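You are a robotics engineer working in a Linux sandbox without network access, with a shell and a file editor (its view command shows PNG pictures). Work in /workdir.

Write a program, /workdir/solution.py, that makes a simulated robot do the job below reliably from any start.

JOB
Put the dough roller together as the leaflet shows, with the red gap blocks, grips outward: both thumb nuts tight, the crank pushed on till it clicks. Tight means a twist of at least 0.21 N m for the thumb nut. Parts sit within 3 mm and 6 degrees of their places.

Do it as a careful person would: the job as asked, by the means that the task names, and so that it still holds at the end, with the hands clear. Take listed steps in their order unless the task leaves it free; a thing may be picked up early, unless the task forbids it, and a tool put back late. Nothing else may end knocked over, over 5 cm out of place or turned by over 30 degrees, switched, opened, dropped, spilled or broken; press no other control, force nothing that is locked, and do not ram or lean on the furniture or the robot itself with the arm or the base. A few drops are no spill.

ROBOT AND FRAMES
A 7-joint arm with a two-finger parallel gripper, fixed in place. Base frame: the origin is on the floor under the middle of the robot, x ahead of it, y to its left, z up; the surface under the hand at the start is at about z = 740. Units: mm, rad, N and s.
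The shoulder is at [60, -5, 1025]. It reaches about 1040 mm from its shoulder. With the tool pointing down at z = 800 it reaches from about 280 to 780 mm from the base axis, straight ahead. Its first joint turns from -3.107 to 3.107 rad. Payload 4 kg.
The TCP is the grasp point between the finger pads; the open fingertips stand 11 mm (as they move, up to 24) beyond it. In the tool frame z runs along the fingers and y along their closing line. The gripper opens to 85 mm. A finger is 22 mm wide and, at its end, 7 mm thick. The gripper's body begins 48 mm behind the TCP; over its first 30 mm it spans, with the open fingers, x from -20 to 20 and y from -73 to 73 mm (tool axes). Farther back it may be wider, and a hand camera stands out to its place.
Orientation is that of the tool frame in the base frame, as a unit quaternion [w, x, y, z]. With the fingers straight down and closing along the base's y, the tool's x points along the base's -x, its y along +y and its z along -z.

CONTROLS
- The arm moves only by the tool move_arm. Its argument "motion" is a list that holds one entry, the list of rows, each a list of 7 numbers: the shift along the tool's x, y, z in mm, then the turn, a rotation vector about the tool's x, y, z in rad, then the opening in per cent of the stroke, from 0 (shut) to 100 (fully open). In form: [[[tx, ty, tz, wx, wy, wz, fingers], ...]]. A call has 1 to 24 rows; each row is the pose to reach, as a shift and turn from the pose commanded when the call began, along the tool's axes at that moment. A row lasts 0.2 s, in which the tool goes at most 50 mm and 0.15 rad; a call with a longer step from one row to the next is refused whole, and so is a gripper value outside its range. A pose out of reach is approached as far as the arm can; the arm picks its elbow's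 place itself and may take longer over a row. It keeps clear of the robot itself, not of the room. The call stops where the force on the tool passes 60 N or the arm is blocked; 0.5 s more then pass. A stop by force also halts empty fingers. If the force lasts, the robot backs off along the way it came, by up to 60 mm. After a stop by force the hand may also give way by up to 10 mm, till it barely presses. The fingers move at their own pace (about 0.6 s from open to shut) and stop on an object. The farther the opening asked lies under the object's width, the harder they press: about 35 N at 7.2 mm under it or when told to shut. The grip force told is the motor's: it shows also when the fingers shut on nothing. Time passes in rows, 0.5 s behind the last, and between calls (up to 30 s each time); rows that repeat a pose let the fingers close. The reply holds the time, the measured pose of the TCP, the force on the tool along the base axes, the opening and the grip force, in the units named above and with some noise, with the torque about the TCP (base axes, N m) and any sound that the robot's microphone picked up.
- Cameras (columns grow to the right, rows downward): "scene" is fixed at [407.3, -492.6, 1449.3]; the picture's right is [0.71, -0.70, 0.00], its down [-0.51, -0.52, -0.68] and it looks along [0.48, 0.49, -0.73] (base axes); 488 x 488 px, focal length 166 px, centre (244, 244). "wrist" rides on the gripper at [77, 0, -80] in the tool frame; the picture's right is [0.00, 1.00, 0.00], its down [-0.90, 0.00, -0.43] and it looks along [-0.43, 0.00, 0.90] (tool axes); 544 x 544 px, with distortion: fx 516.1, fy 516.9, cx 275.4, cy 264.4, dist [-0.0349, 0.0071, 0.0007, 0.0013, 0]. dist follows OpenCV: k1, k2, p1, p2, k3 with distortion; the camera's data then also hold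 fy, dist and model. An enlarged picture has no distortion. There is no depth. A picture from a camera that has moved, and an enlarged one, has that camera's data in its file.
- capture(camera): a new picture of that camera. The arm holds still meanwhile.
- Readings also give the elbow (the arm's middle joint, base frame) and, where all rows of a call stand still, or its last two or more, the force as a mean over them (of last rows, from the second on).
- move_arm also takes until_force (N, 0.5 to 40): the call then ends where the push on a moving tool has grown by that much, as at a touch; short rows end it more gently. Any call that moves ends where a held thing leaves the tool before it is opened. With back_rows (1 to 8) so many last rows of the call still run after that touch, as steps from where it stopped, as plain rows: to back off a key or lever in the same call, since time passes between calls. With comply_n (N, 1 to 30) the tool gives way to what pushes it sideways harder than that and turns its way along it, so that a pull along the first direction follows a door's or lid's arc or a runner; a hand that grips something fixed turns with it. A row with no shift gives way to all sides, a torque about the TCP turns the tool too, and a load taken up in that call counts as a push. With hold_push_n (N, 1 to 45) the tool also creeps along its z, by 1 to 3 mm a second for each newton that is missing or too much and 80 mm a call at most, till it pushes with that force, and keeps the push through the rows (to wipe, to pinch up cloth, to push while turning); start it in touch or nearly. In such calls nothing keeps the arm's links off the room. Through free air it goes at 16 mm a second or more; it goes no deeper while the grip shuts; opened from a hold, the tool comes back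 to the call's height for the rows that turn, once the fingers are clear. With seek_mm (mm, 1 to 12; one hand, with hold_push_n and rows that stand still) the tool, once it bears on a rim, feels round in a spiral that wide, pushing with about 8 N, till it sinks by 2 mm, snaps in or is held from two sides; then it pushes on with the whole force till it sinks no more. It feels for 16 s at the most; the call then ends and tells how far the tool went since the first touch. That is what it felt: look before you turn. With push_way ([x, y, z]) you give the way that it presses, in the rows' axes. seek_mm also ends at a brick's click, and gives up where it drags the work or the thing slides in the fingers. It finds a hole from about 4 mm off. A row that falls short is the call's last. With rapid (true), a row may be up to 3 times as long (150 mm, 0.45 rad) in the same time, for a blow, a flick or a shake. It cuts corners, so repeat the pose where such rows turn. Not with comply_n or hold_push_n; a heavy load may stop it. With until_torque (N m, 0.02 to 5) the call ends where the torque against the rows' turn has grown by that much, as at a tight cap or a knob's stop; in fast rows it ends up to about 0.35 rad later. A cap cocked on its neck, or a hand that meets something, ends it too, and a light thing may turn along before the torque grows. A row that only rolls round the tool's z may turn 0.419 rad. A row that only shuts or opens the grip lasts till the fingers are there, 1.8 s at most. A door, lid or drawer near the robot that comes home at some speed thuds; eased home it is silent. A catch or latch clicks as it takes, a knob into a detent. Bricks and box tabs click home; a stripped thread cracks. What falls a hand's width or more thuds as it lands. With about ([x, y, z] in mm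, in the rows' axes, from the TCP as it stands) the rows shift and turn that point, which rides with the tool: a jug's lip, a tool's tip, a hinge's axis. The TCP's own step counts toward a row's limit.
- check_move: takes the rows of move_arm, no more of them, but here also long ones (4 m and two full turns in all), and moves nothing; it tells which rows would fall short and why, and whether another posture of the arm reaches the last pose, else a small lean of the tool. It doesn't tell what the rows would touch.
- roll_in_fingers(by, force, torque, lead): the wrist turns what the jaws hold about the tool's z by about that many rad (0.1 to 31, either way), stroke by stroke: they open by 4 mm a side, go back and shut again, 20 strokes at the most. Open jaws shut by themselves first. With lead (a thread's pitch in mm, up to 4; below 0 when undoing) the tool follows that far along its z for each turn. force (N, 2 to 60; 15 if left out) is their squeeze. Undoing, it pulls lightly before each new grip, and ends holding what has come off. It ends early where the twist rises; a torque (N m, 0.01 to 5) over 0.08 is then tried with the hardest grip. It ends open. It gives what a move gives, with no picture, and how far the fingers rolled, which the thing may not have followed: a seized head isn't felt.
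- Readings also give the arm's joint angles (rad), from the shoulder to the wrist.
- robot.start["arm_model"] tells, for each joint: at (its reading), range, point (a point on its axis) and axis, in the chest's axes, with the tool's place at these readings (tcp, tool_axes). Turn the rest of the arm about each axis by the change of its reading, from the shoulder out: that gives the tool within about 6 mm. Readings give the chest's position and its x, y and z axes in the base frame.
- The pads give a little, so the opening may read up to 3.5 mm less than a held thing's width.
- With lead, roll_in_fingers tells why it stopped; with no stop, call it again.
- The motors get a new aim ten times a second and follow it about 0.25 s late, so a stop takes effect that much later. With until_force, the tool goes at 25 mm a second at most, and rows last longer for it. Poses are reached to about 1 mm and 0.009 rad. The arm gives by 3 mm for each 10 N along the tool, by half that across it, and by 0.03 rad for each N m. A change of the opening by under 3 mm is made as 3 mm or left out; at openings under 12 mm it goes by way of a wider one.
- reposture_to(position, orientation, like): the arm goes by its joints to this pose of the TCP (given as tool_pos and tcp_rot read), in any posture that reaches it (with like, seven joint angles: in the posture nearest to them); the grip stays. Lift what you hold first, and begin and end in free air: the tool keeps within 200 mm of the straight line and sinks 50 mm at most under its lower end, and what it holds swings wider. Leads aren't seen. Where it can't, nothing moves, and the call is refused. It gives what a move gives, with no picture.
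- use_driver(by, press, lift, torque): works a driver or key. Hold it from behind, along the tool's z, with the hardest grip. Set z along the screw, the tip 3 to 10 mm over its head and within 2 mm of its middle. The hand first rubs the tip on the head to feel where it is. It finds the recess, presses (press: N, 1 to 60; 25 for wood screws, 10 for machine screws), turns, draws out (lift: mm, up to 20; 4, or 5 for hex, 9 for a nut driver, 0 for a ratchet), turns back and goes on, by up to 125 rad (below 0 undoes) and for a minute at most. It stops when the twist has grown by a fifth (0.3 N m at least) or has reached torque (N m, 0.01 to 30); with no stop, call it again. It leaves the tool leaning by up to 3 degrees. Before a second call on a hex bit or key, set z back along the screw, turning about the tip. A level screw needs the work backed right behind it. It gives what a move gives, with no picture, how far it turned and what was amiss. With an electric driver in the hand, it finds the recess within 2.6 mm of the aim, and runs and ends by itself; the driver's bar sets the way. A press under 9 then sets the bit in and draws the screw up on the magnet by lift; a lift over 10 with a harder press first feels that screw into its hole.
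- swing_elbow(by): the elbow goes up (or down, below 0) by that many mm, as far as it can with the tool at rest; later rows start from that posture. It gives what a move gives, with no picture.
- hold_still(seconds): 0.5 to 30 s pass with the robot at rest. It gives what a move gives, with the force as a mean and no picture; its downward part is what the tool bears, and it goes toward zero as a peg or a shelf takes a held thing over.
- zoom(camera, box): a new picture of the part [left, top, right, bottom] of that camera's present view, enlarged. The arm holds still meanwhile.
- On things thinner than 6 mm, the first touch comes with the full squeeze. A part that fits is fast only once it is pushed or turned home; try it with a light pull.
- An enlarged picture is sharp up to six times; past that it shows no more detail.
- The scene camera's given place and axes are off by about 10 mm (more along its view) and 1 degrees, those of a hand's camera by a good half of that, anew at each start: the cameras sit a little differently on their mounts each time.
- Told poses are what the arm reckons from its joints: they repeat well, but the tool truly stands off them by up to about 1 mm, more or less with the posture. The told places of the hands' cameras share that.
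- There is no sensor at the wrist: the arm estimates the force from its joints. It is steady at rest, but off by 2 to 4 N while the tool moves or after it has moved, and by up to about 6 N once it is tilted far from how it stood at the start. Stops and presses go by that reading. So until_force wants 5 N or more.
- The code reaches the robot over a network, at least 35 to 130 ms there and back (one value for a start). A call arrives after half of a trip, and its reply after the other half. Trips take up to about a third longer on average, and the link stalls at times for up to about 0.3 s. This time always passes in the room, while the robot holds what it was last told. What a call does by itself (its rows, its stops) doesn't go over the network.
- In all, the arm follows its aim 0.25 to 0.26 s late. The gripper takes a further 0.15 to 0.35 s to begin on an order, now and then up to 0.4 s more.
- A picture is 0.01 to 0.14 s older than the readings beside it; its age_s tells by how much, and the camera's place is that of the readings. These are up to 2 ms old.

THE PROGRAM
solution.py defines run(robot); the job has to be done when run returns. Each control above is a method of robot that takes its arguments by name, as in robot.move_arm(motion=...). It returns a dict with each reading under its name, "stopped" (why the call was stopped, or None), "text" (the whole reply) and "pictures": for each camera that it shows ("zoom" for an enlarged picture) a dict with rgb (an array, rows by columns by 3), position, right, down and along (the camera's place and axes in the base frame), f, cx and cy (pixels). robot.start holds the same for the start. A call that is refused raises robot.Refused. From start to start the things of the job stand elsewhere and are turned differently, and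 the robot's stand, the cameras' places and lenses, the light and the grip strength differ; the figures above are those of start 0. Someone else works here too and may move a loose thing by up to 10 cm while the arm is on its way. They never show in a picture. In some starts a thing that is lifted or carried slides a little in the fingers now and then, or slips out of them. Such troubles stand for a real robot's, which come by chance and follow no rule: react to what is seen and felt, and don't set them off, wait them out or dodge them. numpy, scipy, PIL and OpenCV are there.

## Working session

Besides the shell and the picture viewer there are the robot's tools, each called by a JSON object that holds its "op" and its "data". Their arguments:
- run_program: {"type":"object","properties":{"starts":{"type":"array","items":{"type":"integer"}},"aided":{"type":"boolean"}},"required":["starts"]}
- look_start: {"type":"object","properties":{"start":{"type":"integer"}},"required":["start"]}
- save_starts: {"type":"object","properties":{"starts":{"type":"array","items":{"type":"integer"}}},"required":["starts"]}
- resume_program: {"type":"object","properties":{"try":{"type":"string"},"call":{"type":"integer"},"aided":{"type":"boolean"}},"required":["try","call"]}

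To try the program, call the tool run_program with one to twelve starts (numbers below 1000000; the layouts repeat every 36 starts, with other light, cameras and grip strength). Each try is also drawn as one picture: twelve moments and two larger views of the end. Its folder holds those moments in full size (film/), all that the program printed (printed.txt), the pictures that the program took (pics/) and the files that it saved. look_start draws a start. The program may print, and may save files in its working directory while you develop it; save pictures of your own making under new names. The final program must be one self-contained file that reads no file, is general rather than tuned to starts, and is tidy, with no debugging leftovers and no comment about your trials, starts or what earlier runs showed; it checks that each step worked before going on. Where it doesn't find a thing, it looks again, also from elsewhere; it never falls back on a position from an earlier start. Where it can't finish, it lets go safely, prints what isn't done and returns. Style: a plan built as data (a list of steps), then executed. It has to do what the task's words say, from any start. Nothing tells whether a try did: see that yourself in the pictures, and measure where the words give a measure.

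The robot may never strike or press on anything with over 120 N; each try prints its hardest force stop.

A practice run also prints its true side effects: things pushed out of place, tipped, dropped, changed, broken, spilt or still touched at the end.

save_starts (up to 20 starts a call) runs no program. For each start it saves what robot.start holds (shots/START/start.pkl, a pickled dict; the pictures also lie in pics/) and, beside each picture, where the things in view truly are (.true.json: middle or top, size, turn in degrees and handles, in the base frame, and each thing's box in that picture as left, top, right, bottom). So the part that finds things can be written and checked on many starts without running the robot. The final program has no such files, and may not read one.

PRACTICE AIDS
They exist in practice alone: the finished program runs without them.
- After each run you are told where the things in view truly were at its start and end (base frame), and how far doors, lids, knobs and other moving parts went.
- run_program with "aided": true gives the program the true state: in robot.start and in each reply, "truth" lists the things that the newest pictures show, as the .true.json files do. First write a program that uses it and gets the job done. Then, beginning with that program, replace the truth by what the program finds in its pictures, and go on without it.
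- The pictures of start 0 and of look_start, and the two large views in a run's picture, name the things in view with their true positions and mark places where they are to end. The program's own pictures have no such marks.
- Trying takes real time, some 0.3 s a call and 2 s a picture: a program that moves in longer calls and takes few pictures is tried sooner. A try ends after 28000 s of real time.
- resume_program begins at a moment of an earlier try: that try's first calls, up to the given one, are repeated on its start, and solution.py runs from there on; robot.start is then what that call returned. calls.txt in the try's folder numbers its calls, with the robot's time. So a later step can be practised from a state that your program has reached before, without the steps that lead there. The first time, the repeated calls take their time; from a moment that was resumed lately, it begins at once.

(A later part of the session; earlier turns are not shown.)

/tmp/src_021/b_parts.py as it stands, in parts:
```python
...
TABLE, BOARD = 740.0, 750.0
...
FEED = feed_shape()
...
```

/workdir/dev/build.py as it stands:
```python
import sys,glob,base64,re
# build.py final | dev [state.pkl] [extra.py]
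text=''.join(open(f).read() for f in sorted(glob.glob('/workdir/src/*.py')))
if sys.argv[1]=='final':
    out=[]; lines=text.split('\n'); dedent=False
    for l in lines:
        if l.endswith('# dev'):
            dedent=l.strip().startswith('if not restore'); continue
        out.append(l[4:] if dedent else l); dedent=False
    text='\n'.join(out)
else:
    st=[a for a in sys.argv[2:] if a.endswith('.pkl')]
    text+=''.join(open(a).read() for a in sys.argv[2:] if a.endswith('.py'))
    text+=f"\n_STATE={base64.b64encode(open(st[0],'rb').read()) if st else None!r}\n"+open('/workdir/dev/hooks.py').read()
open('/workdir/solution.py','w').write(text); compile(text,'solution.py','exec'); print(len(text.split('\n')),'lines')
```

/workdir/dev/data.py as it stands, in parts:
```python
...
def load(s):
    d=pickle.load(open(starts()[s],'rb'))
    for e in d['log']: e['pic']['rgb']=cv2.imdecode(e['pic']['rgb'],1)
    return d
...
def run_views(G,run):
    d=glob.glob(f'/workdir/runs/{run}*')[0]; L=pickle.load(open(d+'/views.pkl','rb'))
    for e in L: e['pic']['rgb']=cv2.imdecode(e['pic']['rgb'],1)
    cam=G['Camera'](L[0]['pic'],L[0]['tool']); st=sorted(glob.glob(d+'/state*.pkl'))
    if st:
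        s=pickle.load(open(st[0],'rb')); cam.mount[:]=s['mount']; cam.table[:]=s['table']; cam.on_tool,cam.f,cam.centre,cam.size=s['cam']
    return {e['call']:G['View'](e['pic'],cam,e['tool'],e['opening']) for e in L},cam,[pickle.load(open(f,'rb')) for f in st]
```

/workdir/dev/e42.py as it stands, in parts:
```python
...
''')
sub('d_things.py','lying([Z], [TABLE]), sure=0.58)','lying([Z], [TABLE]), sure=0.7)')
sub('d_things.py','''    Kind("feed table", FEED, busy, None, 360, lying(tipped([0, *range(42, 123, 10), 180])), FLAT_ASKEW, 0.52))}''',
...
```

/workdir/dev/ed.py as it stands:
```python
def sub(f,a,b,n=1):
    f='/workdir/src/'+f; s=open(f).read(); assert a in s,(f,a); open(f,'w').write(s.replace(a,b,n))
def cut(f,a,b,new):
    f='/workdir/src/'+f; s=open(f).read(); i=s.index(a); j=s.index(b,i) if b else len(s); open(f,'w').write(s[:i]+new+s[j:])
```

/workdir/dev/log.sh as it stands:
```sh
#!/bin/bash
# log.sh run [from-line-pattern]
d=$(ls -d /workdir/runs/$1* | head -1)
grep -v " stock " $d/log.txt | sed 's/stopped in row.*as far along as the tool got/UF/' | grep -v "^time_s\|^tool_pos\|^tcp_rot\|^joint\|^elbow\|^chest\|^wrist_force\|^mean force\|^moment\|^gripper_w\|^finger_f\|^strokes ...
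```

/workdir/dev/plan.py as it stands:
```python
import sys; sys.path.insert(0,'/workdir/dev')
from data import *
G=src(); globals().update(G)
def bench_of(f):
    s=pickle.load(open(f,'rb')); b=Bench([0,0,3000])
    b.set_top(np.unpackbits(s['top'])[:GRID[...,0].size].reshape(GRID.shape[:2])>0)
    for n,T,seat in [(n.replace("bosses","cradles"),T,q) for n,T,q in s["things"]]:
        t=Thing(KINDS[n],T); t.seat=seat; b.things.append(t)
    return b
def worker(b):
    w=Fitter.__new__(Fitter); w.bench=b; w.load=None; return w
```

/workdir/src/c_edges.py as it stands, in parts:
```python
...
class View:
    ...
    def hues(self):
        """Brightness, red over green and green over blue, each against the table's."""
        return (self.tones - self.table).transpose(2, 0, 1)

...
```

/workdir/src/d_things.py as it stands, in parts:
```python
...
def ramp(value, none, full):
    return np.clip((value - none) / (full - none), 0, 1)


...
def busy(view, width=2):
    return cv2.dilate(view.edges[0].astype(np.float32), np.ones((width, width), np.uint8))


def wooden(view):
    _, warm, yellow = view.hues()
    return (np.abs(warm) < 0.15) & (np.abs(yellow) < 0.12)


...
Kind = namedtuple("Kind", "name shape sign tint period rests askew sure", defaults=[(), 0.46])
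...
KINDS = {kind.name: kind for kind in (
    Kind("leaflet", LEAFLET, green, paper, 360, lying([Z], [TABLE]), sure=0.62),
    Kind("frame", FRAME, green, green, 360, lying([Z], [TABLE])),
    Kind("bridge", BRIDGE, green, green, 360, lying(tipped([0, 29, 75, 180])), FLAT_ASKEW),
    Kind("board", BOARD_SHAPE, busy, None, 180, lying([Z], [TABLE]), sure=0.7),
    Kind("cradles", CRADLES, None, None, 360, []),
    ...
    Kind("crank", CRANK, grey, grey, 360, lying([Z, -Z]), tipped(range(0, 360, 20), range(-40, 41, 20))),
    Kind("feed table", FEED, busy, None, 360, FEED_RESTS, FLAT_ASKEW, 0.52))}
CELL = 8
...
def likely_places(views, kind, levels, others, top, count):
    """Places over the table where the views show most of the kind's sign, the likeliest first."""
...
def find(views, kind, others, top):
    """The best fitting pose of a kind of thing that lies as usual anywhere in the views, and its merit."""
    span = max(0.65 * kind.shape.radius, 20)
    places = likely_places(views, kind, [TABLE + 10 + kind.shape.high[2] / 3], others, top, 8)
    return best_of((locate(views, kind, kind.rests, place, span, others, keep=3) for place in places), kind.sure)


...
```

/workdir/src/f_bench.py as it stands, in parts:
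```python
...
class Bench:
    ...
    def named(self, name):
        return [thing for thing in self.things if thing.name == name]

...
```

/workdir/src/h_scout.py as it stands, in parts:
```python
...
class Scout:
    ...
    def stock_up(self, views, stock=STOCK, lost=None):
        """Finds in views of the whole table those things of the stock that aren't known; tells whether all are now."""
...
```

```bash
cd /workdir/dev && cat > t45.py <<'E'
from plan import *
import time,json
np.set_printoptions(precision=0,suppress=True)
G['note']=lambda *a:None
def truth(n):
    th={t['name']:t for f in glob.glob(f'/workdir/shots/{n%36}/pics/*.true.json') for t in json.load(open(f))['things']}
    return th.get('feed table',{}).get('centre')
def s1(v):
    _,w,y=v.hues(); return ramp(y,-0.06,-0.2)
def s2(v):
    _,w,y=v.hues(); return ramp(y,-0.08,-0.25)+0.3*busy(v)
def s3(v):
    _,w,y=v.hues(); return ramp(y,-0.05,-0.15)*ramp(w,0,-0.1)+0.5*busy(v)
def s4(v):
    _,w,y=v.hues(); return (ramp(y,-0.05,-0.15)+0.15)*busy(v,3)
K=KINDS['feed table']
for d in sorted(glob.glob('/workdir/runs/02[0-3]_*'))[int(sys.argv[1])::2]:
    run=os.path.basename(d)
    if not glob.glob(d+'/state*.pkl'): continue
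    V,cam,S=run_views(G,run); b=bench_of(sorted(glob.glob(d+'/state*.pkl'))[0]); views=[V[k] for k in sorted(V)[:6]]
    old=b.named('feed table'); others=[(t.shape,t.pose) for t in b.things if t.name not in('feed table','cradles')]; tr=truth(int(run.split('start')[1])) or old[0].middle
    out=[]
    for sg in (busy,s1,s2,s3,s4):
        P=likely_places(views,K._replace(sign=sg),[TABLE+10+K.shape.high[2]/3],others,b.top,8)
        ds=[np.abs((p-tr)[:2]).max() for p in P]; k=next((i for i,x in enumerate(ds) if x<48),None)
        out.append(f'{k}/{min(ds):3.0f}' if k is None else f'{k:4d}/{ds[k]:3.0f}')
    print(f'{run:14s}',*out,flush=True)
E
(python t45.py 0 > /tmp/a.txt 2>&1 & python t45.py 1 > /tmp/b.txt 2>&1; wait); cat /tmp/a.txt /tmp/b.txt
```

```text
020_start36       0/ 41    2/ 17    0/ 25    0/ 33    0/ 23
020_start41       2/ 36    1/ 27    1/ 27    1/ 27    1/ 35
020_start52       3/ 39    1/ 23    1/ 31    1/ 31    1/ 31
021_start72       0/ 33    0/ 28    0/ 17    0/ 25    0/ 17
021_start78       3/ 46    1/  7    1/ 23    1/  6    1/ 31
021_start84       0/ 37    0/ 29    0/ 29    0/ 29    0/ 29
021_start88       7/ 39    1/ 31    1/ 31    1/ 31    1/ 39
022_start78       5/ 30    1/  7    1/ 23    1/  6    1/ 31
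022_start84       0/ 37    0/ 29    0/ 37    0/ 37    0/ 37
023_start116      0/ 36    0/ 29    0/ 28    0/ 36    0/ 28
023_start89       0/ 29    0/ 37    0/ 29    0/ 29    0/ 29
023_start91       0/ 24    0/ 24    0/ 24    0/ 26    0/ 18
023_start93       0/ 35    0/ 27    0/ 27    0/ 27    0/ 27
023_start96       2/ 45    0/ 45    0/ 45    0/ 45    0/ 43
020_start38    None/ 48    1/ 32    1/ 32    1/ 32    1/ 40
020_start43       0/ 33    0/ 39    0/ 39    0/ 33    0/ 33
020_start58       1/ 41    1/ 47    1/ 47    1/ 47    2/ 33
021_start77       6/ 36    1/ 35    1/ 35    1/ 35    1/ 43
021_start80       0/ 36    0/ 29    0/ 28    0/ 28    0/ 28
021_start86       6/ 34    0/ 34    0/ 34    0/ 34    0/ 34
021_start94       0/ 39    1/ 47    0/ 47    1/ 47    2/ 33
022_start80       0/ 36    0/ 29    0/ 28    0/ 28    0/ 28
022_start86    None/ 54    1/ 34    1/ 34    1/ 34    1/ 26
023_start130   None/ 49    1/ 47    1/ 47    1/ 47    2/ 41
023_start90       1/ 28    0/ 36    0/ 44    0/ 44    1/  4
023_start92       0/ 46    0/ 18    0/ 18    0/ 30    0/ 18
023_start95       7/ 39    1/ 41    1/ 41    1/ 41    1/ 41
023_start97    None/ 56    1/ 40    1/ 40    1/ 40    2/ 14
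```

```bash
cd /workdir/dev && cat > e43.py <<'E'
from ed import *
sub('d_things.py','def wooden(view):','''def polished(view):
    return ramp(view.hues()[2], -0.08, -0.25) + 0.3 * busy(view)


def wooden(view):''')
sub('d_things.py','Kind("feed table", FEED, busy,','Kind("feed table", FEED, polished,')
sub('d_things.py','span = max(0.65 * kind.shape.radius, 20)','span = max(0.8 * kind.shape.radius, 20)')
sub('d_things.py','others, keep=3) for place','others, keep=4) for place')
E
python e43.py; cat > t46.py <<'E'
from plan import *
import time,json
np.set_printoptions(precision=0,suppress=True)
NAMES={'dough roller frame':'frame','top bridge':'bridge','red gap block':'red block','blue gap block':'blue block','roller crank':'crank','dough roller leaflet':'leaflet','crank board':'board','roller board':'board'}
for d in sorted(glob.glob('/workdir/runs/02[13]_*'))[int(sys.argv[1])::2]:
    run=os.path.basename(d); log=[]; G['note']=lambda *a:log.append(a)
    V,cam,S=run_views(G,run); b=bench_of(sorted(glob.glob(d+'/state*.pkl'))[0]); views=[V[k] for k in sorted(V)[:6]]
    old=b.things; b.things=[]; w=worker(b); t=time.time(); ok=w.stock_up(views)
    bad=[]
    for th in b.things:
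        e=min(np.linalg.norm(th.middle-o.middle) for o in old if o.name==th.name)
        if e>5: bad.append((th.name,th.middle,round(e)))
    print(run,ok,round(time.time()-t),'s',' '.join(f'{a[2]:.2f}'[2:] for a in log),bad,flush=True)
E
(python t46.py 0 > /tmp/a.txt 2>&1 & python t46.py 1 > /tmp/b.txt 2>&1; wait); cat /tmp/a.txt /tmp/b.txt
```

```text
021_start72 True 25 s 70 76 72 86 71 62 53 64 76 77 72 77 75 71 68 []
021_start78 True 29 s 76 70 77 88 74 70 47 63 60 70 71 68 78 71 82 []
021_start84 True 31 s 69 55 58 71 62 69 63 53 60 54 49 54 65 49 57 [('feed table', array([ 515., -448.,  779.]), 8)]
021_start88 True 38 s 76 67 69 79 68 63 50 66 69 68 70 67 84 69 67 [('leaflet', array([ 308., -101.,  874.]), 7)]
023_start116 True 35 s 78 66 75 81 69 64 50 66 65 68 75 73 69 67 64 []
023_start89 True 28 s 72 68 72 89 82 57 49 64 70 66 62 79 63 70 54 [('leaflet', array([309., -61., 875.]), 8), ('feed table', array([ 446., -336.,  775.]), 531)]
023_start91 True 32 s 74 67 75 78 69 62 45 69 67 73 67 79 84 68 66 [('leaflet', array([351., -71., 871.]), 5)]
023_start93 True 31 s 79 74 75 71 75 65 52 69 76 71 74 79 73 80 67 []
023_start96 True 39 s 65 53 57 66 58 53 50 56 56 58 52 65 53 50 77 []
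021_start77 True 30 s 71 61 74 71 67 58 53 60 65 62 69 67 79 59 72 []
021_start80 True 28 s 80 67 78 79 73 62 49 62 63 68 72 78 70 72 62 []
021_start86 True 33 s 66 64 63 82 63 66 46 68 54 57 56 64 53 56 60 []
021_start94 True 38 s 71 64 70 81 67 66 48 62 68 63 64 63 69 58 79 []
023_start130 True 37 s 71 65 70 81 68 64 57 56 70 62 77 62 65 61 81 []
023_start90 True 30 s 79 66 73 85 84 61 43 74 72 72 66 80 79 75 68 []
023_start92 True 41 s 74 63 73 89 76 59 41 62 74 73 72 78 67 68 62 [('feed table', array([ 426., -318.,  767.]), 5)]
023_start95 True 25 s 76 71 67 85 73 66 44 62 67 65 59 55 75 58 71 []
023_start97 True 28 s 81 70 78 86 75 68 55 70 66 69 70 72 80 73 78 [('feed table', array([ 533., -404.,  788.]), 11)]
```

```bash
cd /workdir && python dev/build.py dev && python -c "import solution"
```

```text
2123 lines
```

{"op": "run_program", "data": {"starts": [89,91,92,93,130,98,99,100,101,102]}}

```text
start 89: the program ran to its end; ended at 985 s after 444 calls; force stops 0; side effects: none; picture: runs/024_start89/film.png
truly, at the start (base frame, mm): dough roller frame middle [537.0, -68.0, 813.0], turned -150.0 degrees; steel roller middle [662.0, -326.0, 768.0], turned 3.0 degrees; wooden roller middle [587.0, -340.0, 768.0], turned 3.0 degrees; feed table middle [443.0, -335.0, 774.0], turned 14.0 degrees; red gap block middle [565.0, 146.0, 764.0], turned -89.0 degrees; red gap block middle [522.0, 131.0, 764.0], turned 89.0 degrees; top bridge middle [463.0, 217.0, 765.0], turned 92.0 degrees; thumb nut middle [654.0, 231.0, 757.0], turned -175.0 degrees; thumb nut middle [743.0, 118.0, 747.0], turned 111.0 degrees; roller crank middle [546.0, 224.0, 761.0], turned -178.0 degrees; dough roller leaflet middle [305.0, -60.0, 873.0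], turned 90.0 degrees; roller board middle [568.0, -331.0, 755.0], turned 93.0 degrees
truly, at the end (base frame, mm): dough roller frame middle [537.0, -68.0, 813.0], turned -150.0 degrees; steel roller middle [537.0, -88.0, 800.0], turned 120.0 degrees; wooden roller middle [546.0, -83.0, 840.0], turned 120.0 degrees; feed table middle [519.0, -37.0, 793.0], turned -150.0 degrees; red gap block middle [475.0, -124.0, 820.0], turned -150.0 degrees; top bridge middle [545.0, -83.0, 861.0], turned 30.0 degrees; thumb nut middle [620.0, -63.0, 877.0], turned 162.0 degrees; thumb nut middle [470.0, -103.0, 877.0], turned 44.0 degrees; roller crank middle [442.0, -142.0, 781.0], turned 119.0 degrees; dough roller leaflet middle [305.0, -60.0, 873.0], turned 90.0 degrees; roller board middle [568.0, -331.0, 755.0], turned 93.0 degrees

start 91: the program ran to its end; ended at 926 s after 399 calls; force stops 0; side effects: none; picture: runs/024_start91/film.png
truly, at the start (base frame, mm): dough roller frame middle [624.0, -82.0, 813.0], turned -165.0 degrees; steel roller middle [705.0, -311.0, 768.0], turned -1.0 degrees; wooden roller middle [630.0, -320.0, 768.0], turned -1.0 degrees; feed table middle [540.0, -414.0, 770.0], turned 49.0 degrees; red gap block middle [736.0, 286.0, 764.0], turned 69.0 degrees; red gap block middle [594.0, 148.0, 764.0], turned -34.0 degrees; top bridge middle [490.0, 267.0, 760.0], turned 106.0 degrees; thumb nut middle [814.0, 75.0, 747.0], turned 48.0 degrees; thumb nut middle [712.0, 73.0, 747.0], turned -72.0 degrees; roller crank middle [604.0, 233.0, 761.0], turned -180.0 degrees; dough roller leaflet middle [351.0, -71.0, 873.0], turned 91.0 degrees; roller board middle [611.0, -310.0, 755.0], turned 89.0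 degrees
truly, at the end (base frame, mm): dough roller frame middle [624.0, -82.0, 813.0], turned -165.0 degrees; steel roller middle [620.0, -101.0, 800.0], turned 105.0 degrees; wooden roller middle [629.0, -98.0, 840.0], turned 105.0 degrees; feed table middle [615.0, -48.0, 793.0], turned 15.0 degrees; red gap block middle [550.0, -120.0, 820.0], turned -165.0 degrees; top bridge middle [629.0, -98.0, 861.0], turned 15.0 degrees; thumb nut middle [706.0, -98.0, 877.0], turned -80.0 degrees; thumb nut middle [551.0, -99.0, 877.0], turned -97.0 degrees; roller crank middle [514.0, -131.0, 781.0], turned -75.0 degrees; dough roller leaflet middle [351.0, -71.0, 873.0], turned 91.0 degrees; roller board middle [611.0, -310.0, 755.0], turned 89.0 degrees

start 92: the program ran to its end; ended at 1096 s after 535 calls; force stops 0; side effects: none; picture: runs/024_start92/film.png
truly, at the start (base frame, mm): dough roller frame middle [640.0, 5.0, 813.0], turned 84.0 degrees; steel roller middle [658.0, -306.0, 768.0], turned 0.0 degrees; wooden roller middle [583.0, -316.0, 768.0], turned 0.0 degrees; feed table middle [424.0, -319.0, 765.0], turned 164.0 degrees; red gap block middle [571.0, 178.0, 764.0], turned -37.0 degrees; red gap block middle [540.0, 382.0, 764.0], turned -171.0 degrees; top bridge middle [472.0, 280.0, 765.0], turned 90.0 degrees; roller crank middle [555.0, 283.0, 761.0], turned 180.0 degrees; roller board middle [564.0, -306.0, 755.0], turned 90.0 degrees; dough roller leaflet middle [304.0, 15.0, 873.0], turned 92.0 degrees
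truly, at the end (base frame, mm): dough roller frame middle [640.0, 5.0, 813.0], turned 84.0 degrees; steel roller middle [624.0, 16.0, 800.0], turned -6.0 degrees; wooden roller middle [623.0, 6.0, 840.0], turned 174.0 degrees; feed table middle [676.0, 1.0, 793.0], turned 84.0 degrees; red gap block middle [632.0, 88.0, 820.0], turned 84.0 degrees; top bridge middle [623.0, 8.0, 861.0], turned 84.0 degrees; thumb nut middle [595.0, -66.0, 877.0], turned -43.0 degrees; roller crank middle [636.0, 125.0, 781.0], turned -147.0 degrees; crank board middle [570.0, 280.0, 745.0], turned 90.0 degrees; dough roller leaflet middle [304.0, 15.0, 873.0], turned 92.0 degrees

start 93: the program ran to its end; ended at 869 s after 369 calls; force stops 0; side effects: none; picture: runs/024_start93/film.png
truly, at the start (base frame, mm): dough roller frame middle [593.0, 31.0, 813.0], turned -134.0 degrees; steel roller middle [538.0, 305.0, 768.0], turned -179.0 degrees; wooden roller middle [613.0, 316.0, 768.0], turned -179.0 degrees; feed table middle [737.0, 346.0, 768.0], turned 18.0 degrees; red gap block middle [626.0, -400.0, 764.0], turned -31.0 degrees; red gap block middle [620.0, -233.0, 764.0], turned -50.0 degrees; top bridge middle [725.0, -302.0, 765.0], turned -90.0 degrees; thumb nut middle [562.0, -197.0, 757.0], turned 146.0 degrees; thumb nut middle [506.0, -127.0, 747.0], turned -12.0 degrees; roller crank middle [643.0, -305.0, 761.0], turned 0.0 degrees; blue gap block middle [582.0, -333.0, 763.0], turned 90.0 degrees; blue gap block middle [582.0, -390.0, 763.0], turned -90.0 degrees; crank board middle [627.0, -302.0, 745.0], turned -90.0 degrees
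truly, at the end (base frame, mm): dough roller frame middle [593.0, 31.0, 813.0], turned -134.0 degrees; steel roller middle [599.0, 12.0, 800.0], turned 136.0 degrees; wooden roller middle [606.0, 18.0, 840.0], turned 136.0 degrees; feed table middle [568.0, 55.0, 793.0], turned -134.0 degrees; red gap block middle [549.0, -40.0, 820.0], turned -134.0 degrees; top bridge middle [607.0, 19.0, 861.0], turned 46.0 degrees; thumb nut middle [672.0, 59.0, 877.0], turned 108.0 degrees; thumb nut middle [539.0, -21.0, 877.0], turned -46.0 degrees; roller crank middle [523.0, -67.0, 781.0], turned 135.0 degrees; crank board middle [627.0, -302.0, 745.0], turned -90.0 degrees; dough roller leaflet middle [896.0, -8.0, 873.0], turned -88.0 degrees

start 130: the program ran to its end; ended at 1012 s after 461 calls; force stops 0; side effects: none; picture: runs/024_start130/film.png
truly, at the start (base frame, mm): dough roller frame middle [688.0, -53.0, 813.0], turned -172.0 degrees; steel roller middle [756.0, -314.0, 768.0], turned 2.0 degrees; wooden roller middle [681.0, -327.0, 768.0], turned 2.0 degrees; feed table middle [581.0, -308.0, 789.0], turned 6.0 degrees; red gap block middle [550.0, 76.0, 750.0], turned -159.0 degrees; red gap block middle [757.0, 308.0, 764.0], turned -80.0 degrees; top bridge middle [563.0, 232.0, 765.0], turned 88.0 degrees; thumb nut middle [726.0, 63.0, 747.0], turned 176.0 degrees; thumb nut middle [757.0, 114.0, 757.0], turned -14.0 degrees; roller crank middle [646.0, 233.0, 761.0], turned 178.0 degrees; dough roller leaflet middle [405.0, -60.0, 873.0], turned 90.0 degrees
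truly, at the end (base frame, mm): dough roller frame middle [688.0, -53.0, 813.0], turned -172.0 degrees; steel roller middle [681.0, -72.0, 800.0], turned 98.0 degrees; wooden roller middle [691.0, -71.0, 840.0], turned 98.0 degrees; feed table middle [683.0, -18.0, 793.0], turned 8.0 degrees; red gap block middle [610.0, -81.0, 820.0], turned -172.0 degrees; top bridge middle [690.0, -71.0, 861.0], turned 8.0 degrees; thumb nut middle [613.0, -61.0, 877.0], turned 135.0 degrees; thumb nut middle [767.0, -80.0, 877.0], turned -120.0 degrees; roller crank middle [572.0, -86.0, 781.0], turned 97.0 degrees; dough roller leaflet middle [405.0, -60.0, 873.0], turned 90.0 degrees; roller board middle [661.0, -318.0, 755.0], turned 92.0 degrees; crank board middle [661.0, 229.0, 745.0], turned 88.0 degrees; blue gap block middle [707.0, 259.0, 763.0], turned -92.0 degrees

start 98: the program ran to its end; ended at 1346 s after 1651 calls; force stops 0; side effects: none; picture: runs/024_start98/film.png
truly, at the start (base frame, mm): dough roller frame middle [612.0, -46.0, 813.0], turned -81.0 degrees; steel roller middle [764.0, -290.0, 768.0], turned 0.0 degrees; wooden roller middle [689.0, -300.0, 768.0], turned 0.0 degrees; feed table middle [545.0, -348.0, 775.0], turned -58.0 degrees; red gap block middle [608.0, 361.0, 764.0], turned 29.0 degrees; red gap block middle [646.0, 151.0, 750.0], turned 46.0 degrees; top bridge middle [542.0, 319.0, 765.0], turned -90.0 degrees; thumb nut middle [775.0, 110.0, 747.0], turned -13.0 degrees; thumb nut middle [739.0, 229.0, 757.0], turned -21.0 degrees; roller crank middle [654.0, 283.0, 761.0], turned 180.0 degrees; crank board middle [670.0, 280.0, 745.0], turned 90.0 degrees; blue gap block middle [715.0,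 311.0, 763.0], turned -90.0 degrees; dough roller leaflet middle [405.0, -23.0, 873.0], turned 88.0 degrees; blue gap block middle [715.0, 369.0, 763.0], turned 90.0 degrees
truly, at the end (base frame, mm): dough roller frame middle [612.0, -46.0, 813.0], turned -81.0 degrees; steel roller middle [631.0, -52.0, 800.0], turned -171.0 degrees; wooden roller middle [628.0, -43.0, 840.0], turned 9.0 degrees; feed table middle [577.0, -52.0, 793.0], turned -81.0 degrees; top bridge middle [629.0, -44.0, 861.0], turned -81.0 degrees; thumb nut middle [621.0, -120.0, 877.0], turned -101.0 degrees; roller crank middle [581.0, 281.0, 761.0], turned -150.0 degrees; crank board middle [670.0, 280.0, 745.0], turned 90.0 degrees; dough roller leaflet middle [405.0, -24.0, 873.0], turned 88.0 degrees
Stopped: the crank doesn't sit. Not done: crank pushed on till it clicks; crank's handle straight down.

start 99: the program ran to its end; ended at 1031 s after 463 calls; force stops 0; side effects: none; picture: runs/024_start99/film.png
truly, at the start (base frame, mm): dough roller frame middle [681.0, -55.0, 813.0], turned 85.0 degrees; steel roller middle [713.0, -349.0, 768.0], turned 0.0 degrees; wooden roller middle [638.0, -359.0, 768.0], turned 0.0 degrees; feed table middle [518.0, -419.0, 789.0], turned 23.0 degrees; red gap block middle [620.0, 302.0, 764.0], turned -132.0 degrees; red gap block middle [597.0, 156.0, 764.0], turned -129.0 degrees; top bridge middle [475.0, 245.0, 760.0], turned 139.0 degrees; thumb nut middle [817.0, 81.0, 747.0], turned -121.0 degrees; thumb nut middle [707.0, 134.0, 757.0], turned 12.0 degrees; roller crank middle [604.0, 233.0, 761.0], turned -180.0 degrees; crank board middle [620.0, 230.0, 745.0], turned 90.0 degrees; blue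 gap block middle [665.0, 261.0, 763.0], turned -90.0 degrees; blue gap block middle [665.0, 319.0, 763.0], turned 90.0 degrees; dough roller leaflet middle [358.0, -127.0, 873.0], turned 88.0 degrees
truly, at the end (base frame, mm): dough roller frame middle [681.0, -55.0, 813.0], turned 85.0 degrees; steel roller middle [664.0, -44.0, 800.0], turned -5.0 degrees; wooden roller middle [663.0, -53.0, 840.0], turned -5.0 degrees; feed table middle [717.0, -58.0, 793.0], turned 85.0 degrees; red gap block middle [670.0, 28.0, 820.0], turned 85.0 degrees; top bridge middle [663.0, -52.0, 861.0], turned 85.0 degrees; thumb nut middle [638.0, -127.0, 877.0], turned -155.0 degrees; roller crank middle [673.0, 65.0, 781.0], turned -59.0 degrees; crank board middle [620.0, 230.0, 745.0], turned 90.0 degrees; dough roller leaflet middle [358.0, -127.0, 873.0], turned 88.0 degrees

start 100: the program ran to its end; ended at 792 s after 343 calls; force stops 0; side effects: none; picture: runs/024_start100/film.png
truly, at the start (base frame, mm): dough roller frame middle [542.0, -80.0, 813.0], turned 76.0 degrees; steel roller middle [664.0, -386.0, 768.0], turned 1.0 degrees; wooden roller middle [589.0, -398.0, 768.0], turned 1.0 degrees; feed table middle [431.0, -463.0, 764.0], turned 55.0 degrees; red gap block middle [686.0, 234.0, 764.0], turned 159.0 degrees; red gap block middle [446.0, 132.0, 764.0], turned -83.0 degrees; top bridge middle [425.0, 275.0, 760.0], turned 119.0 degrees; thumb nut middle [690.0, 66.0, 757.0], turned 80.0 degrees; thumb nut middle [646.0, 117.0, 757.0], turned -102.0 degrees; roller crank middle [550.0, 193.0, 761.0], turned 176.0 degrees; dough roller leaflet middle [299.0, -115.0, 873.0], turned 89.0 degrees; crank board middle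 [565.0, 188.0, 745.0], turned 86.0 degrees; blue gap block middle [612.0, 216.0, 763.0], turned -94.0 degrees; blue gap block middle [616.0, 274.0, 763.0], turned 86.0 degrees
truly, at the end (base frame, mm): dough roller frame middle [542.0, -80.0, 813.0], turned 76.0 degrees; steel roller middle [528.0, -65.0, 800.0], turned -14.0 degrees; wooden roller middle [526.0, -75.0, 840.0], turned 166.0 degrees; feed table middle [577.0, -88.0, 793.0], turned 76.0 degrees; red gap block middle [505.0, -154.0, 820.0], turned -104.0 degrees; red gap block middle [546.0, 5.0, 820.0], turned 76.0 degrees; top bridge middle [525.0, -74.0, 861.0], turned 76.0 degrees; thumb nut middle [563.0, -8.0, 877.0], turned -4.0 degrees; thumb nut middle [487.0, -143.0, 877.0], turned 164.0 degrees; roller crank middle [555.0, 41.0, 781.0], turned 166.0 degrees; crank board middle [565.0, 188.0, 745.0], turned 86.0 degrees; blue gap block middle [612.0, 216.0, 763.0], turned -94.0 degrees; dough roller leaflet middle [299.0, -115.0, 873.0], turned 89.0 degrees

start 101: the program ran to its end; ended at 1002 s after 675 calls; force stops 0; side effects: none; picture: runs/024_start101/film.png
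truly, at the start (base frame, mm): dough roller frame middle [568.0, -10.0, 813.0], turned 143.0 degrees; steel roller middle [665.0, -317.0, 768.0], turned -6.0 degrees; wooden roller middle [590.0, -319.0, 768.0], turned -6.0 degrees; feed table middle [493.0, -360.0, 789.0], turned -5.0 degrees; red gap block middle [505.0, 241.0, 764.0], turned -90.0 degrees; red gap block middle [675.0, 385.0, 764.0], turned 123.0 degrees; top bridge middle [461.0, 372.0, 760.0], turned 100.0 degrees; thumb nut middle [669.0, 196.0, 757.0], turned 39.0 degrees; thumb nut middle [763.0, 209.0, 747.0], turned 14.0 degrees; roller crank middle [556.0, 294.0, 761.0], turned -176.0 degrees; crank board middle [571.0, 292.0, 745.0], turned 94.0 degrees; dough roller leaflet middle [299.0, -7.0, 873.0], turned 91.0 degrees; blue gap block middle [611.0, 383.0, 763.0], turned 94.0 degrees; blue gap block middle [614.0, 326.0, 763.0], turned -86.0 degrees
truly, at the end (base frame, mm): dough roller frame middle [568.0, -10.0, 813.0], turned 143.0 degrees; steel roller middle [550.0, -18.0, 800.0], turned 53.0 degrees; wooden roller middle [557.0, -24.0, 840.0], turned 53.0 degrees; feed table middle [589.0, 19.0, 793.0], turned 143.0 degrees; red gap block middle [492.0, 25.0, 820.0], turned 143.0 degrees; red gap block middle [624.0, -73.0, 820.0], turned -37.0 degrees; top bridge middle [558.0, -24.0, 861.0], turned -37.0 degrees; thumb nut middle [509.0, 37.0, 877.0], turned 82.0 degrees; thumb nut middle [605.0, -85.0, 877.0], turned -77.0 degrees; roller crank middle [462.0, 48.0, 781.0], turned 51.0 degrees; dough roller leaflet middle [299.0, -7.0, 873.0], turned 91.0 degrees; crank board middle [571.0, 292.0, 745.0], turned 94.0 degrees

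start 102: the program ran to its end; ended at 841 s after 342 calls; force stops 0; side effects: none; picture: runs/024_start102/film.png
truly, at the start (base frame, mm): dough roller frame middle [583.0, -16.0, 813.0], turned -83.0 degrees; steel roller middle [664.0, -297.0, 768.0], turned -1.0 degrees; wooden roller middle [589.0, -306.0, 768.0], turned -1.0 degrees; feed table middle [454.0, -332.0, 774.0], turned -19.0 degrees; red gap block middle [656.0, 354.0, 764.0], turned 130.0 degrees; red gap block middle [572.0, 332.0, 764.0], turned 96.0 degrees; top bridge middle [469.0, 254.0, 765.0], turned 91.0 degrees; roller crank middle [551.0, 260.0, 761.0], turned -179.0 degrees; roller board middle [570.0, -295.0, 755.0], turned 89.0 degrees; dough roller leaflet middle [309.0, 20.0, 873.0], turned 90.0 degrees
truly, at the end (base frame, mm): dough roller frame middle [582.0, -16.0, 813.0], turned -83.0 degrees; steel roller middle [601.0, -23.0, 800.0], turned -173.0 degrees; wooden roller middle [600.0, -13.0, 840.0], turned 7.0 degrees; feed table middle [547.0, -20.0, 793.0], turned -83.0 degrees; red gap block middle [610.0, -94.0, 820.0], turned -83.0 degrees; top bridge middle [600.0, -14.0, 861.0], turned -83.0 degrees; thumb nut middle [589.0, -91.0, 877.0], turned 39.0 degrees; thumb nut middle [610.0, 63.0, 877.0], turned -154.0 degrees; roller crank middle [614.0, -132.0, 781.0], turned -174.0 degrees; roller board middle [570.0, -295.0, 755.0], turned 89.0 degrees; dough roller leaflet middle [309.0, 20.0, 873.0], turned 90.0 degrees
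```

```bash
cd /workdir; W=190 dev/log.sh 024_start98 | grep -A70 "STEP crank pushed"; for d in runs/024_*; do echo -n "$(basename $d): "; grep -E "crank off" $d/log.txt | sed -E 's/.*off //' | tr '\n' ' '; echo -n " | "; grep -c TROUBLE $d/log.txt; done
```

```text
 838   972s c148 STEP crank pushed on till it clicks 
 852   979s c150 inspect crank 0.72 <673.9 272.2 761.4 yaw90 tilt1>
 896   979s c156 plan crank site 41 width 21.40 cost 0.00 7.87 2.98 lean 1.77 0.00 roll -116.83 -88.68 early 2 open 39.40 39.40 tries 9 114 chain 2
 899   993s c156 before grasp 0.75 [0.3 0.0 0.2 | 0.0 0.1 -0.3]
 903  1000s c156 gripped 21.50 36.70 [-1.4 1.3 1.5] [0.1 -0.1 -0.5 | -0.1 -0.0 -0.2]
 904  1001s c156 lifted 21.50 [-0.5 -0.6 0.3]
 909  1004s c156 in hand 0.78 [0.1 -0.5 -0.5 | -0.4 -0.1 0.3] or 0.77
 910  1007s c157 fed in -1.18 [-0.1 1.3 0.3] UF
 919  1016s c158 inspect crank 0.77 <605.3 281.9 761.8 yaw120 tilt1>
 994  1016s c170 plan crank site 41 width 21.40 cost 0.00 4.83 2.98 lean 0.59 0.00 roll -88.48 -88.68 early 2 open 39.40 39.40 tries 17 164 chain 2
 997  1037s c171 before grasp 0.75 [-0.3 0.2 0.1 | -0.0 -0.0 -0.1]
1001  1044s c171 gripped 21.80 36.80 [1.9 0.9 3.3] [-0.5 -0.3 -0.2 | 0.2 0.1 -0.3]
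1002  1045s c171 lifted 21.80 [-0.8 0.0 1.4]
1007  1047s c171 in hand 0.78 [0.0 -0.5 -0.5 | 0.3 0.2 0.1] or 0.78
1008  1050s c171 fed in -0.69 [-0.6 0.6 1.4] UF
1017  1059s c172 inspect crank 0.78 <604.6 280.8 762.0 yaw120 tilt1>
1092  1059s c184 plan crank site 41 width 21.40 cost 0.00 4.82 2.98 lean 0.85 0.00 roll -88.93 -88.68 early 2 open 39.40 39.40 tries 17 164 chain 2
1095  1080s c184 before grasp 0.74 [-0.4 0.2 0.1 | -0.1 -0.0 -0.2]
1099  1086s c184 gripped 21.80 37.40 [-0.6 0.5 3.1] [-0.1 -0.5 -0.2 | 0.0 0.2 0.0]
1100  1088s c184 lifted 21.80 [0.0 1.3 -0.6]
1105  1090s c185 in hand 0.79 [-0.0 -0.2 -0.1 | 0.2 -0.2 0.1] or 0.79
1106  1093s c185 fed in -1.09 [0.6 -0.3 1.8] UF
1115  1101s c186 inspect crank 0.78 <604.9 280.7 762.2 yaw120 tilt1>
1198  1101s c200 plan crank site 41 width 21.40 cost 0.00 4.58 2.98 lean 0.64 0.00 roll -88.71 -88.68 early 2 open 39.40 39.40 tries 20 167 chain 2
1201  1125s c200 before grasp 0.74 [-0.3 0.0 -0.0 | -0.1 -0.1 -0.1]
1205  1132s c200 gripped 21.80 37.20 [0.0 0.7 2.0] [-0.2 0.2 -0.1 | -0.1 0.1 0.6]
1206  1133s c200 lifted 21.80 [-0.9 0.3 1.0]
1211  1136s c201 in hand 0.79 [-0.2 -0.1 0.3 | 0.3 -0.2 0.1] or 0.79
1212  1138s c201 fed in -1.15 [-0.8 -0.6 2.6] UF
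1221  1147s c202 inspect crank 0.75 <604.4 281.6 761.1 yaw120 tilt0>
1278  1147s c211 plan crank site 41 width 21.40 cost 0.00 5.19 2.98 lean 0.39 0.00 roll -88.60 -88.68 early 2 open 39.40 39.40 tries 13 152 chain 2
1281  1164s c212 before grasp 0.74 [-0.4 0.3 0.2 | -0.1 0.0 -0.1]
1285  1170s c212 gripped 21.80 37.00 [-0.1 -0.1 2.8] [0.3 0.1 0.1 | -0.1 0.1 0.0]
1286  1171s c212 lifted 21.80 [-1.6 -0.7 0.9]
1291  1174s c212 in hand 0.78 [0.2 -0.3 -0.8 | 0.3 0.2 0.0] or 0.78
1292  1176s c212 fed in -0.93 [-2.4 -1.6 3.0] UF
1301  1185s c213 inspect crank 0.77 <604.3 280.3 761.5 yaw120 tilt1>
1367  1185s c224 plan crank site 41 width 21.40 cost 0.00 4.99 2.98 lean 0.71 0.00 roll -88.79 -88.68 early 2 open 39.40 39.40 tries 15 160 chain 2
1370  1205s c224 before grasp 0.75 [0.2 0.2 0.0 | 0.0 -0.1 -0.2]
1374  1212s c224 gripped 21.80 37.30 [-0.5 -0.3 0.1] [0.6 0.2 0.4 | 0.1 0.1 0.1]
1375  1213s c224 lifted 21.80 [-0.1 -0.1 0.4]
1380  1215s c225 in hand 0.78 [0.1 -0.4 -0.4 | 0.3 -0.3 0.1] or 0.78
1381  1218s c225 fed in -1.19 [-2.7 0.2 2.5] UF
1390  1226s c226 inspect crank 0.78 <604.6 280.8 761.2 yaw120 tilt1>
1447  1226s c235 plan crank site 41 width 21.40 cost 0.00 5.37 2.98 lean 0.71 0.00 roll -88.92 -88.68 early 2 open 39.40 39.40 tries 13 150 chain 2
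1450  1244s c235 before grasp 0.75 [-0.3 0.4 0.2 | -0.1 0.1 -0.2]
1454  1250s c235 gripped 21.50 37.00 [0.5 -1.4 1.7] [0.1 -0.3 -0.7 | 0.4 -0.0 0.1]
1455  1252s c235 lifted 21.50 [-0.7 -0.2 -1.2]
1460  1254s c236 in hand 0.77 [0.1 -0.3 -0.9 | 0.5 -0.2 -0.0] or 0.78
1461  1257s c236 fed in -0.99 [-1.5 0.5 1.4] UF
1470  1265s c237 inspect crank 0.78 <604.8 281.8 761.4 yaw120 tilt1>
1536  1265s c248 plan crank site 41 width 21.40 cost 0.00 5.12 2.98 lean 0.54 0.00 roll -88.85 -88.68 early 2 open 39.40 39.40 tries 15 154 chain 2
1539  1284s c248 before grasp 0.76 [-0.2 0.3 0.1 | -0.1 -0.0 -0.2]
1543  1291s c248 gripped 21.80 36.90 [-1.3 0.4 1.5] [0.7 -0.1 1.1 | -0.1 0.0 0.3]
1544  1292s c248 lifted 21.80 [0.8 -0.4 -0.2]
1549  1295s c248 in hand 0.78 [0.3 -0.2 -0.3 | 0.1 -0.1 0.3] or 0.78
1550  1297s c248 fed in -0.99 [0.4 -0.1 3.4] UF
1559  1306s c250 inspect crank 0.78 <604.8 281.2 761.8 yaw120 tilt1>
1634  1306s c262 plan crank site 41 width 21.40 cost 0.00 4.82 2.98 lean 0.70 0.00 roll -88.87 -88.68 early 2 open 39.40 39.40 tries 17 164 chain 2
1637  1328s c262 before grasp 0.75 [-0.2 0.1 0.0 | -0.1 -0.1 -0.2]
1641  1335s c262 gripped 21.80 36.60 [-1.9 0.8 1.5] [0.4 0.5 -0.5 | 0.1 0.1 0.2]
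1642  1336s c262 lifted 21.80 [0.2 0.0 -1.0]
1647  1339s c263 in hand 0.79 [-0.1 -0.3 0.1 | 0.4 -0.0 0.1] or 0.79
1648  1341s c263 fed in -1.21 [-1.7 0.2 1.3] UF
024_start100: 0.60  | 0
024_start101: -2.06  | 1
024_start102: 0.50  | 0
024_start130: 86.02 0.54  | 1
024_start89: 0.06  | 2
024_start91: 88.74 1.46  | 0
024_start92: 88.74 -0.43  | 2
024_start93: -0.20  | 1
024_start98:  | 0
024_start99: 86.11 -0.51  | 2
```

```bash
cd /workdir && for s in 101 92 99 89; do echo == $s; W=170 dev/log.sh 024_start$s | grep -E "TROUBLE|SLID|SOUND.*thud|plan |STEP|new hold|find " | cut -c1-165 | grep -vE "plan .*tries 0 .*chain 1" | grep -B1 -vE "STEP" | grep -v "^--"; done
```

```text
== 101
  99   170s c56 STEP red gap block into its slot, grip outward, other side 
 292   202s c79 plan red block site 1 width 32.00 cost 8.36 8.10 14.16 lean 35.02 30.02 roll 2.48 -131.43 early 10 open 50.00 50.00 tries 25 91 chain 1
 295   242s c79 TROUBLE the red block is no longer where it was <644.5 365.4 823.8 yaw33 tilt145>
 429   321s c102 find again red block 0.71 <660.6 336.0 750.9 yaw127 tilt3>
== 92
 202   313s c77 STEP thumb nut tight on its stud, crank side 
 224   338s c80 in hand 0.70 [-0.2 0.1 -0.1 | 0.2 -0.0 -0.0] or 0.79 SLID [-2.2 0.2 1.7 | 0.3 -2.5 -0.0]
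 276   752s c84 STEP feed table into its sockets 
 285   760s c88 plan feed table site 8 width 4.60 cost 0.10 4.45 2.01 lean 10.42 1.50 roll 114.25 32.23 early 2 open 22.60 22.60 tries 0 167 chain 2
 297   782s c89 TROUBLE stopped in row 6: the held thing left the tool <409.3 -384.1 857.3 yaw40 tilt174>
 334   847s c133 find again feed table 0.65 <437.3 -255.9 747.5 yaw-30 tilt66>
 351   868s c143 plan feed table site 8 width 4.60 cost 0.10 4.26 2.01 lean 8.47 1.50 roll 98.26 32.23 early 2 open 22.60 22.60 tries 4 150 chain 2
 387   907s c156 plan feed table site 63 width 4.60 cost 0.10 3.01 2.01 lean 2.19 1.50 roll 31.80 -41.50 early 2 open 22.60 22.60 tries 5 154 chain 2
 402   944s c156 in hand 0.54 [1.4 0.2 1.1 | 0.2 -2.1 0.1] or 0.72 SLID [-2.6 0.5 8.2 | -0.2 -1.7 0.2]
 402   944s c156 new hold 2.00
 442   959s c167 plan feed table site 1 width 4.60 cost 0.80 14.84 2.39 lean 67.70 0.13 roll -86.94 -11.40 early 0 open 22.60 22.60 tries 7 95 chain 1
 467  1008s c168 STEP crank pushed on till it clicks 
 484  1027s c171 TROUBLE the crank didn't come along <536.2 290.4 798.7 yaw90 tilt170>
== 99
  65   121s c65 STEP red gap block into its slot, grip outward, crank side 
  84   148s c69 TROUBLE the fingers missed the red block <575.7 132.5 840.7 yaw51 tilt170>
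 117   192s c99 find again red block 0.69 <647.8 160.6 750.9 yaw-127 tilt2>
 297   615s c120 STEP thumb nut tight on its stud, other side 
 306   622s c122 plan thumb nut site 2 width 29.50 cost 11.00 4.56 2.34 lean 9.50 10.00 roll -4.66 -45.82 early 2 open 47.50 47.50 tries 0 6 chain 2
 360   867s c126 STEP feed table into its sockets 
 371   874s c159 plan feed table site 1 width 4.60 cost 0.80 3.03 2.54 lean 3.41 0.04 roll -29.40 -4.01 early 0 open 22.60 22.60 tries 1 20 chain 1
 385   925s c160 in hand 0.64 [-0.2 -0.1 0.0 | -0.2 -1.2 -0.5] or 0.80 SLID [-36.7 -0.0 3.5 | 0.1 -27.0 -0.2]
 385   925s c160 new hold None
 385   925s c160 TROUBLE the feed table can't be brought to its place <727.1 -0.6 866.5 yaw-4 tilt180>
== 89
  65   119s c56 STEP red gap block into its slot, grip outward, crank side 
  87   150s c62 in hand 0.66 [0.3 -0.1 0.6 | -0.4 -1.1 0.0] or 0.84 SLID [-4.3 0.1 4.2 | -0.5 -9.1 0.1]
  87   150s c62 new hold 12.00
 128   189s c65 TROUBLE the red block doesn't go in <474.5 -124.1 906.6 yaw120 tilt170>
 313   605s c87 STEP thumb nut tight on its stud, other side 
 330   626s c89 TROUBLE the thumb nut didn't come along <654.9 231.6 800.1 yaw-1 tilt179>
 369   855s c92 STEP feed table into its sockets 
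 393   919s c127 in hand 0.64 [-1.4 -0.2 -1.0 | -0.2 -1.5 -0.3] or 0.79 SLID [-4.8 -0.1 3.0 | -0.1 -2.7 -0.4]
```

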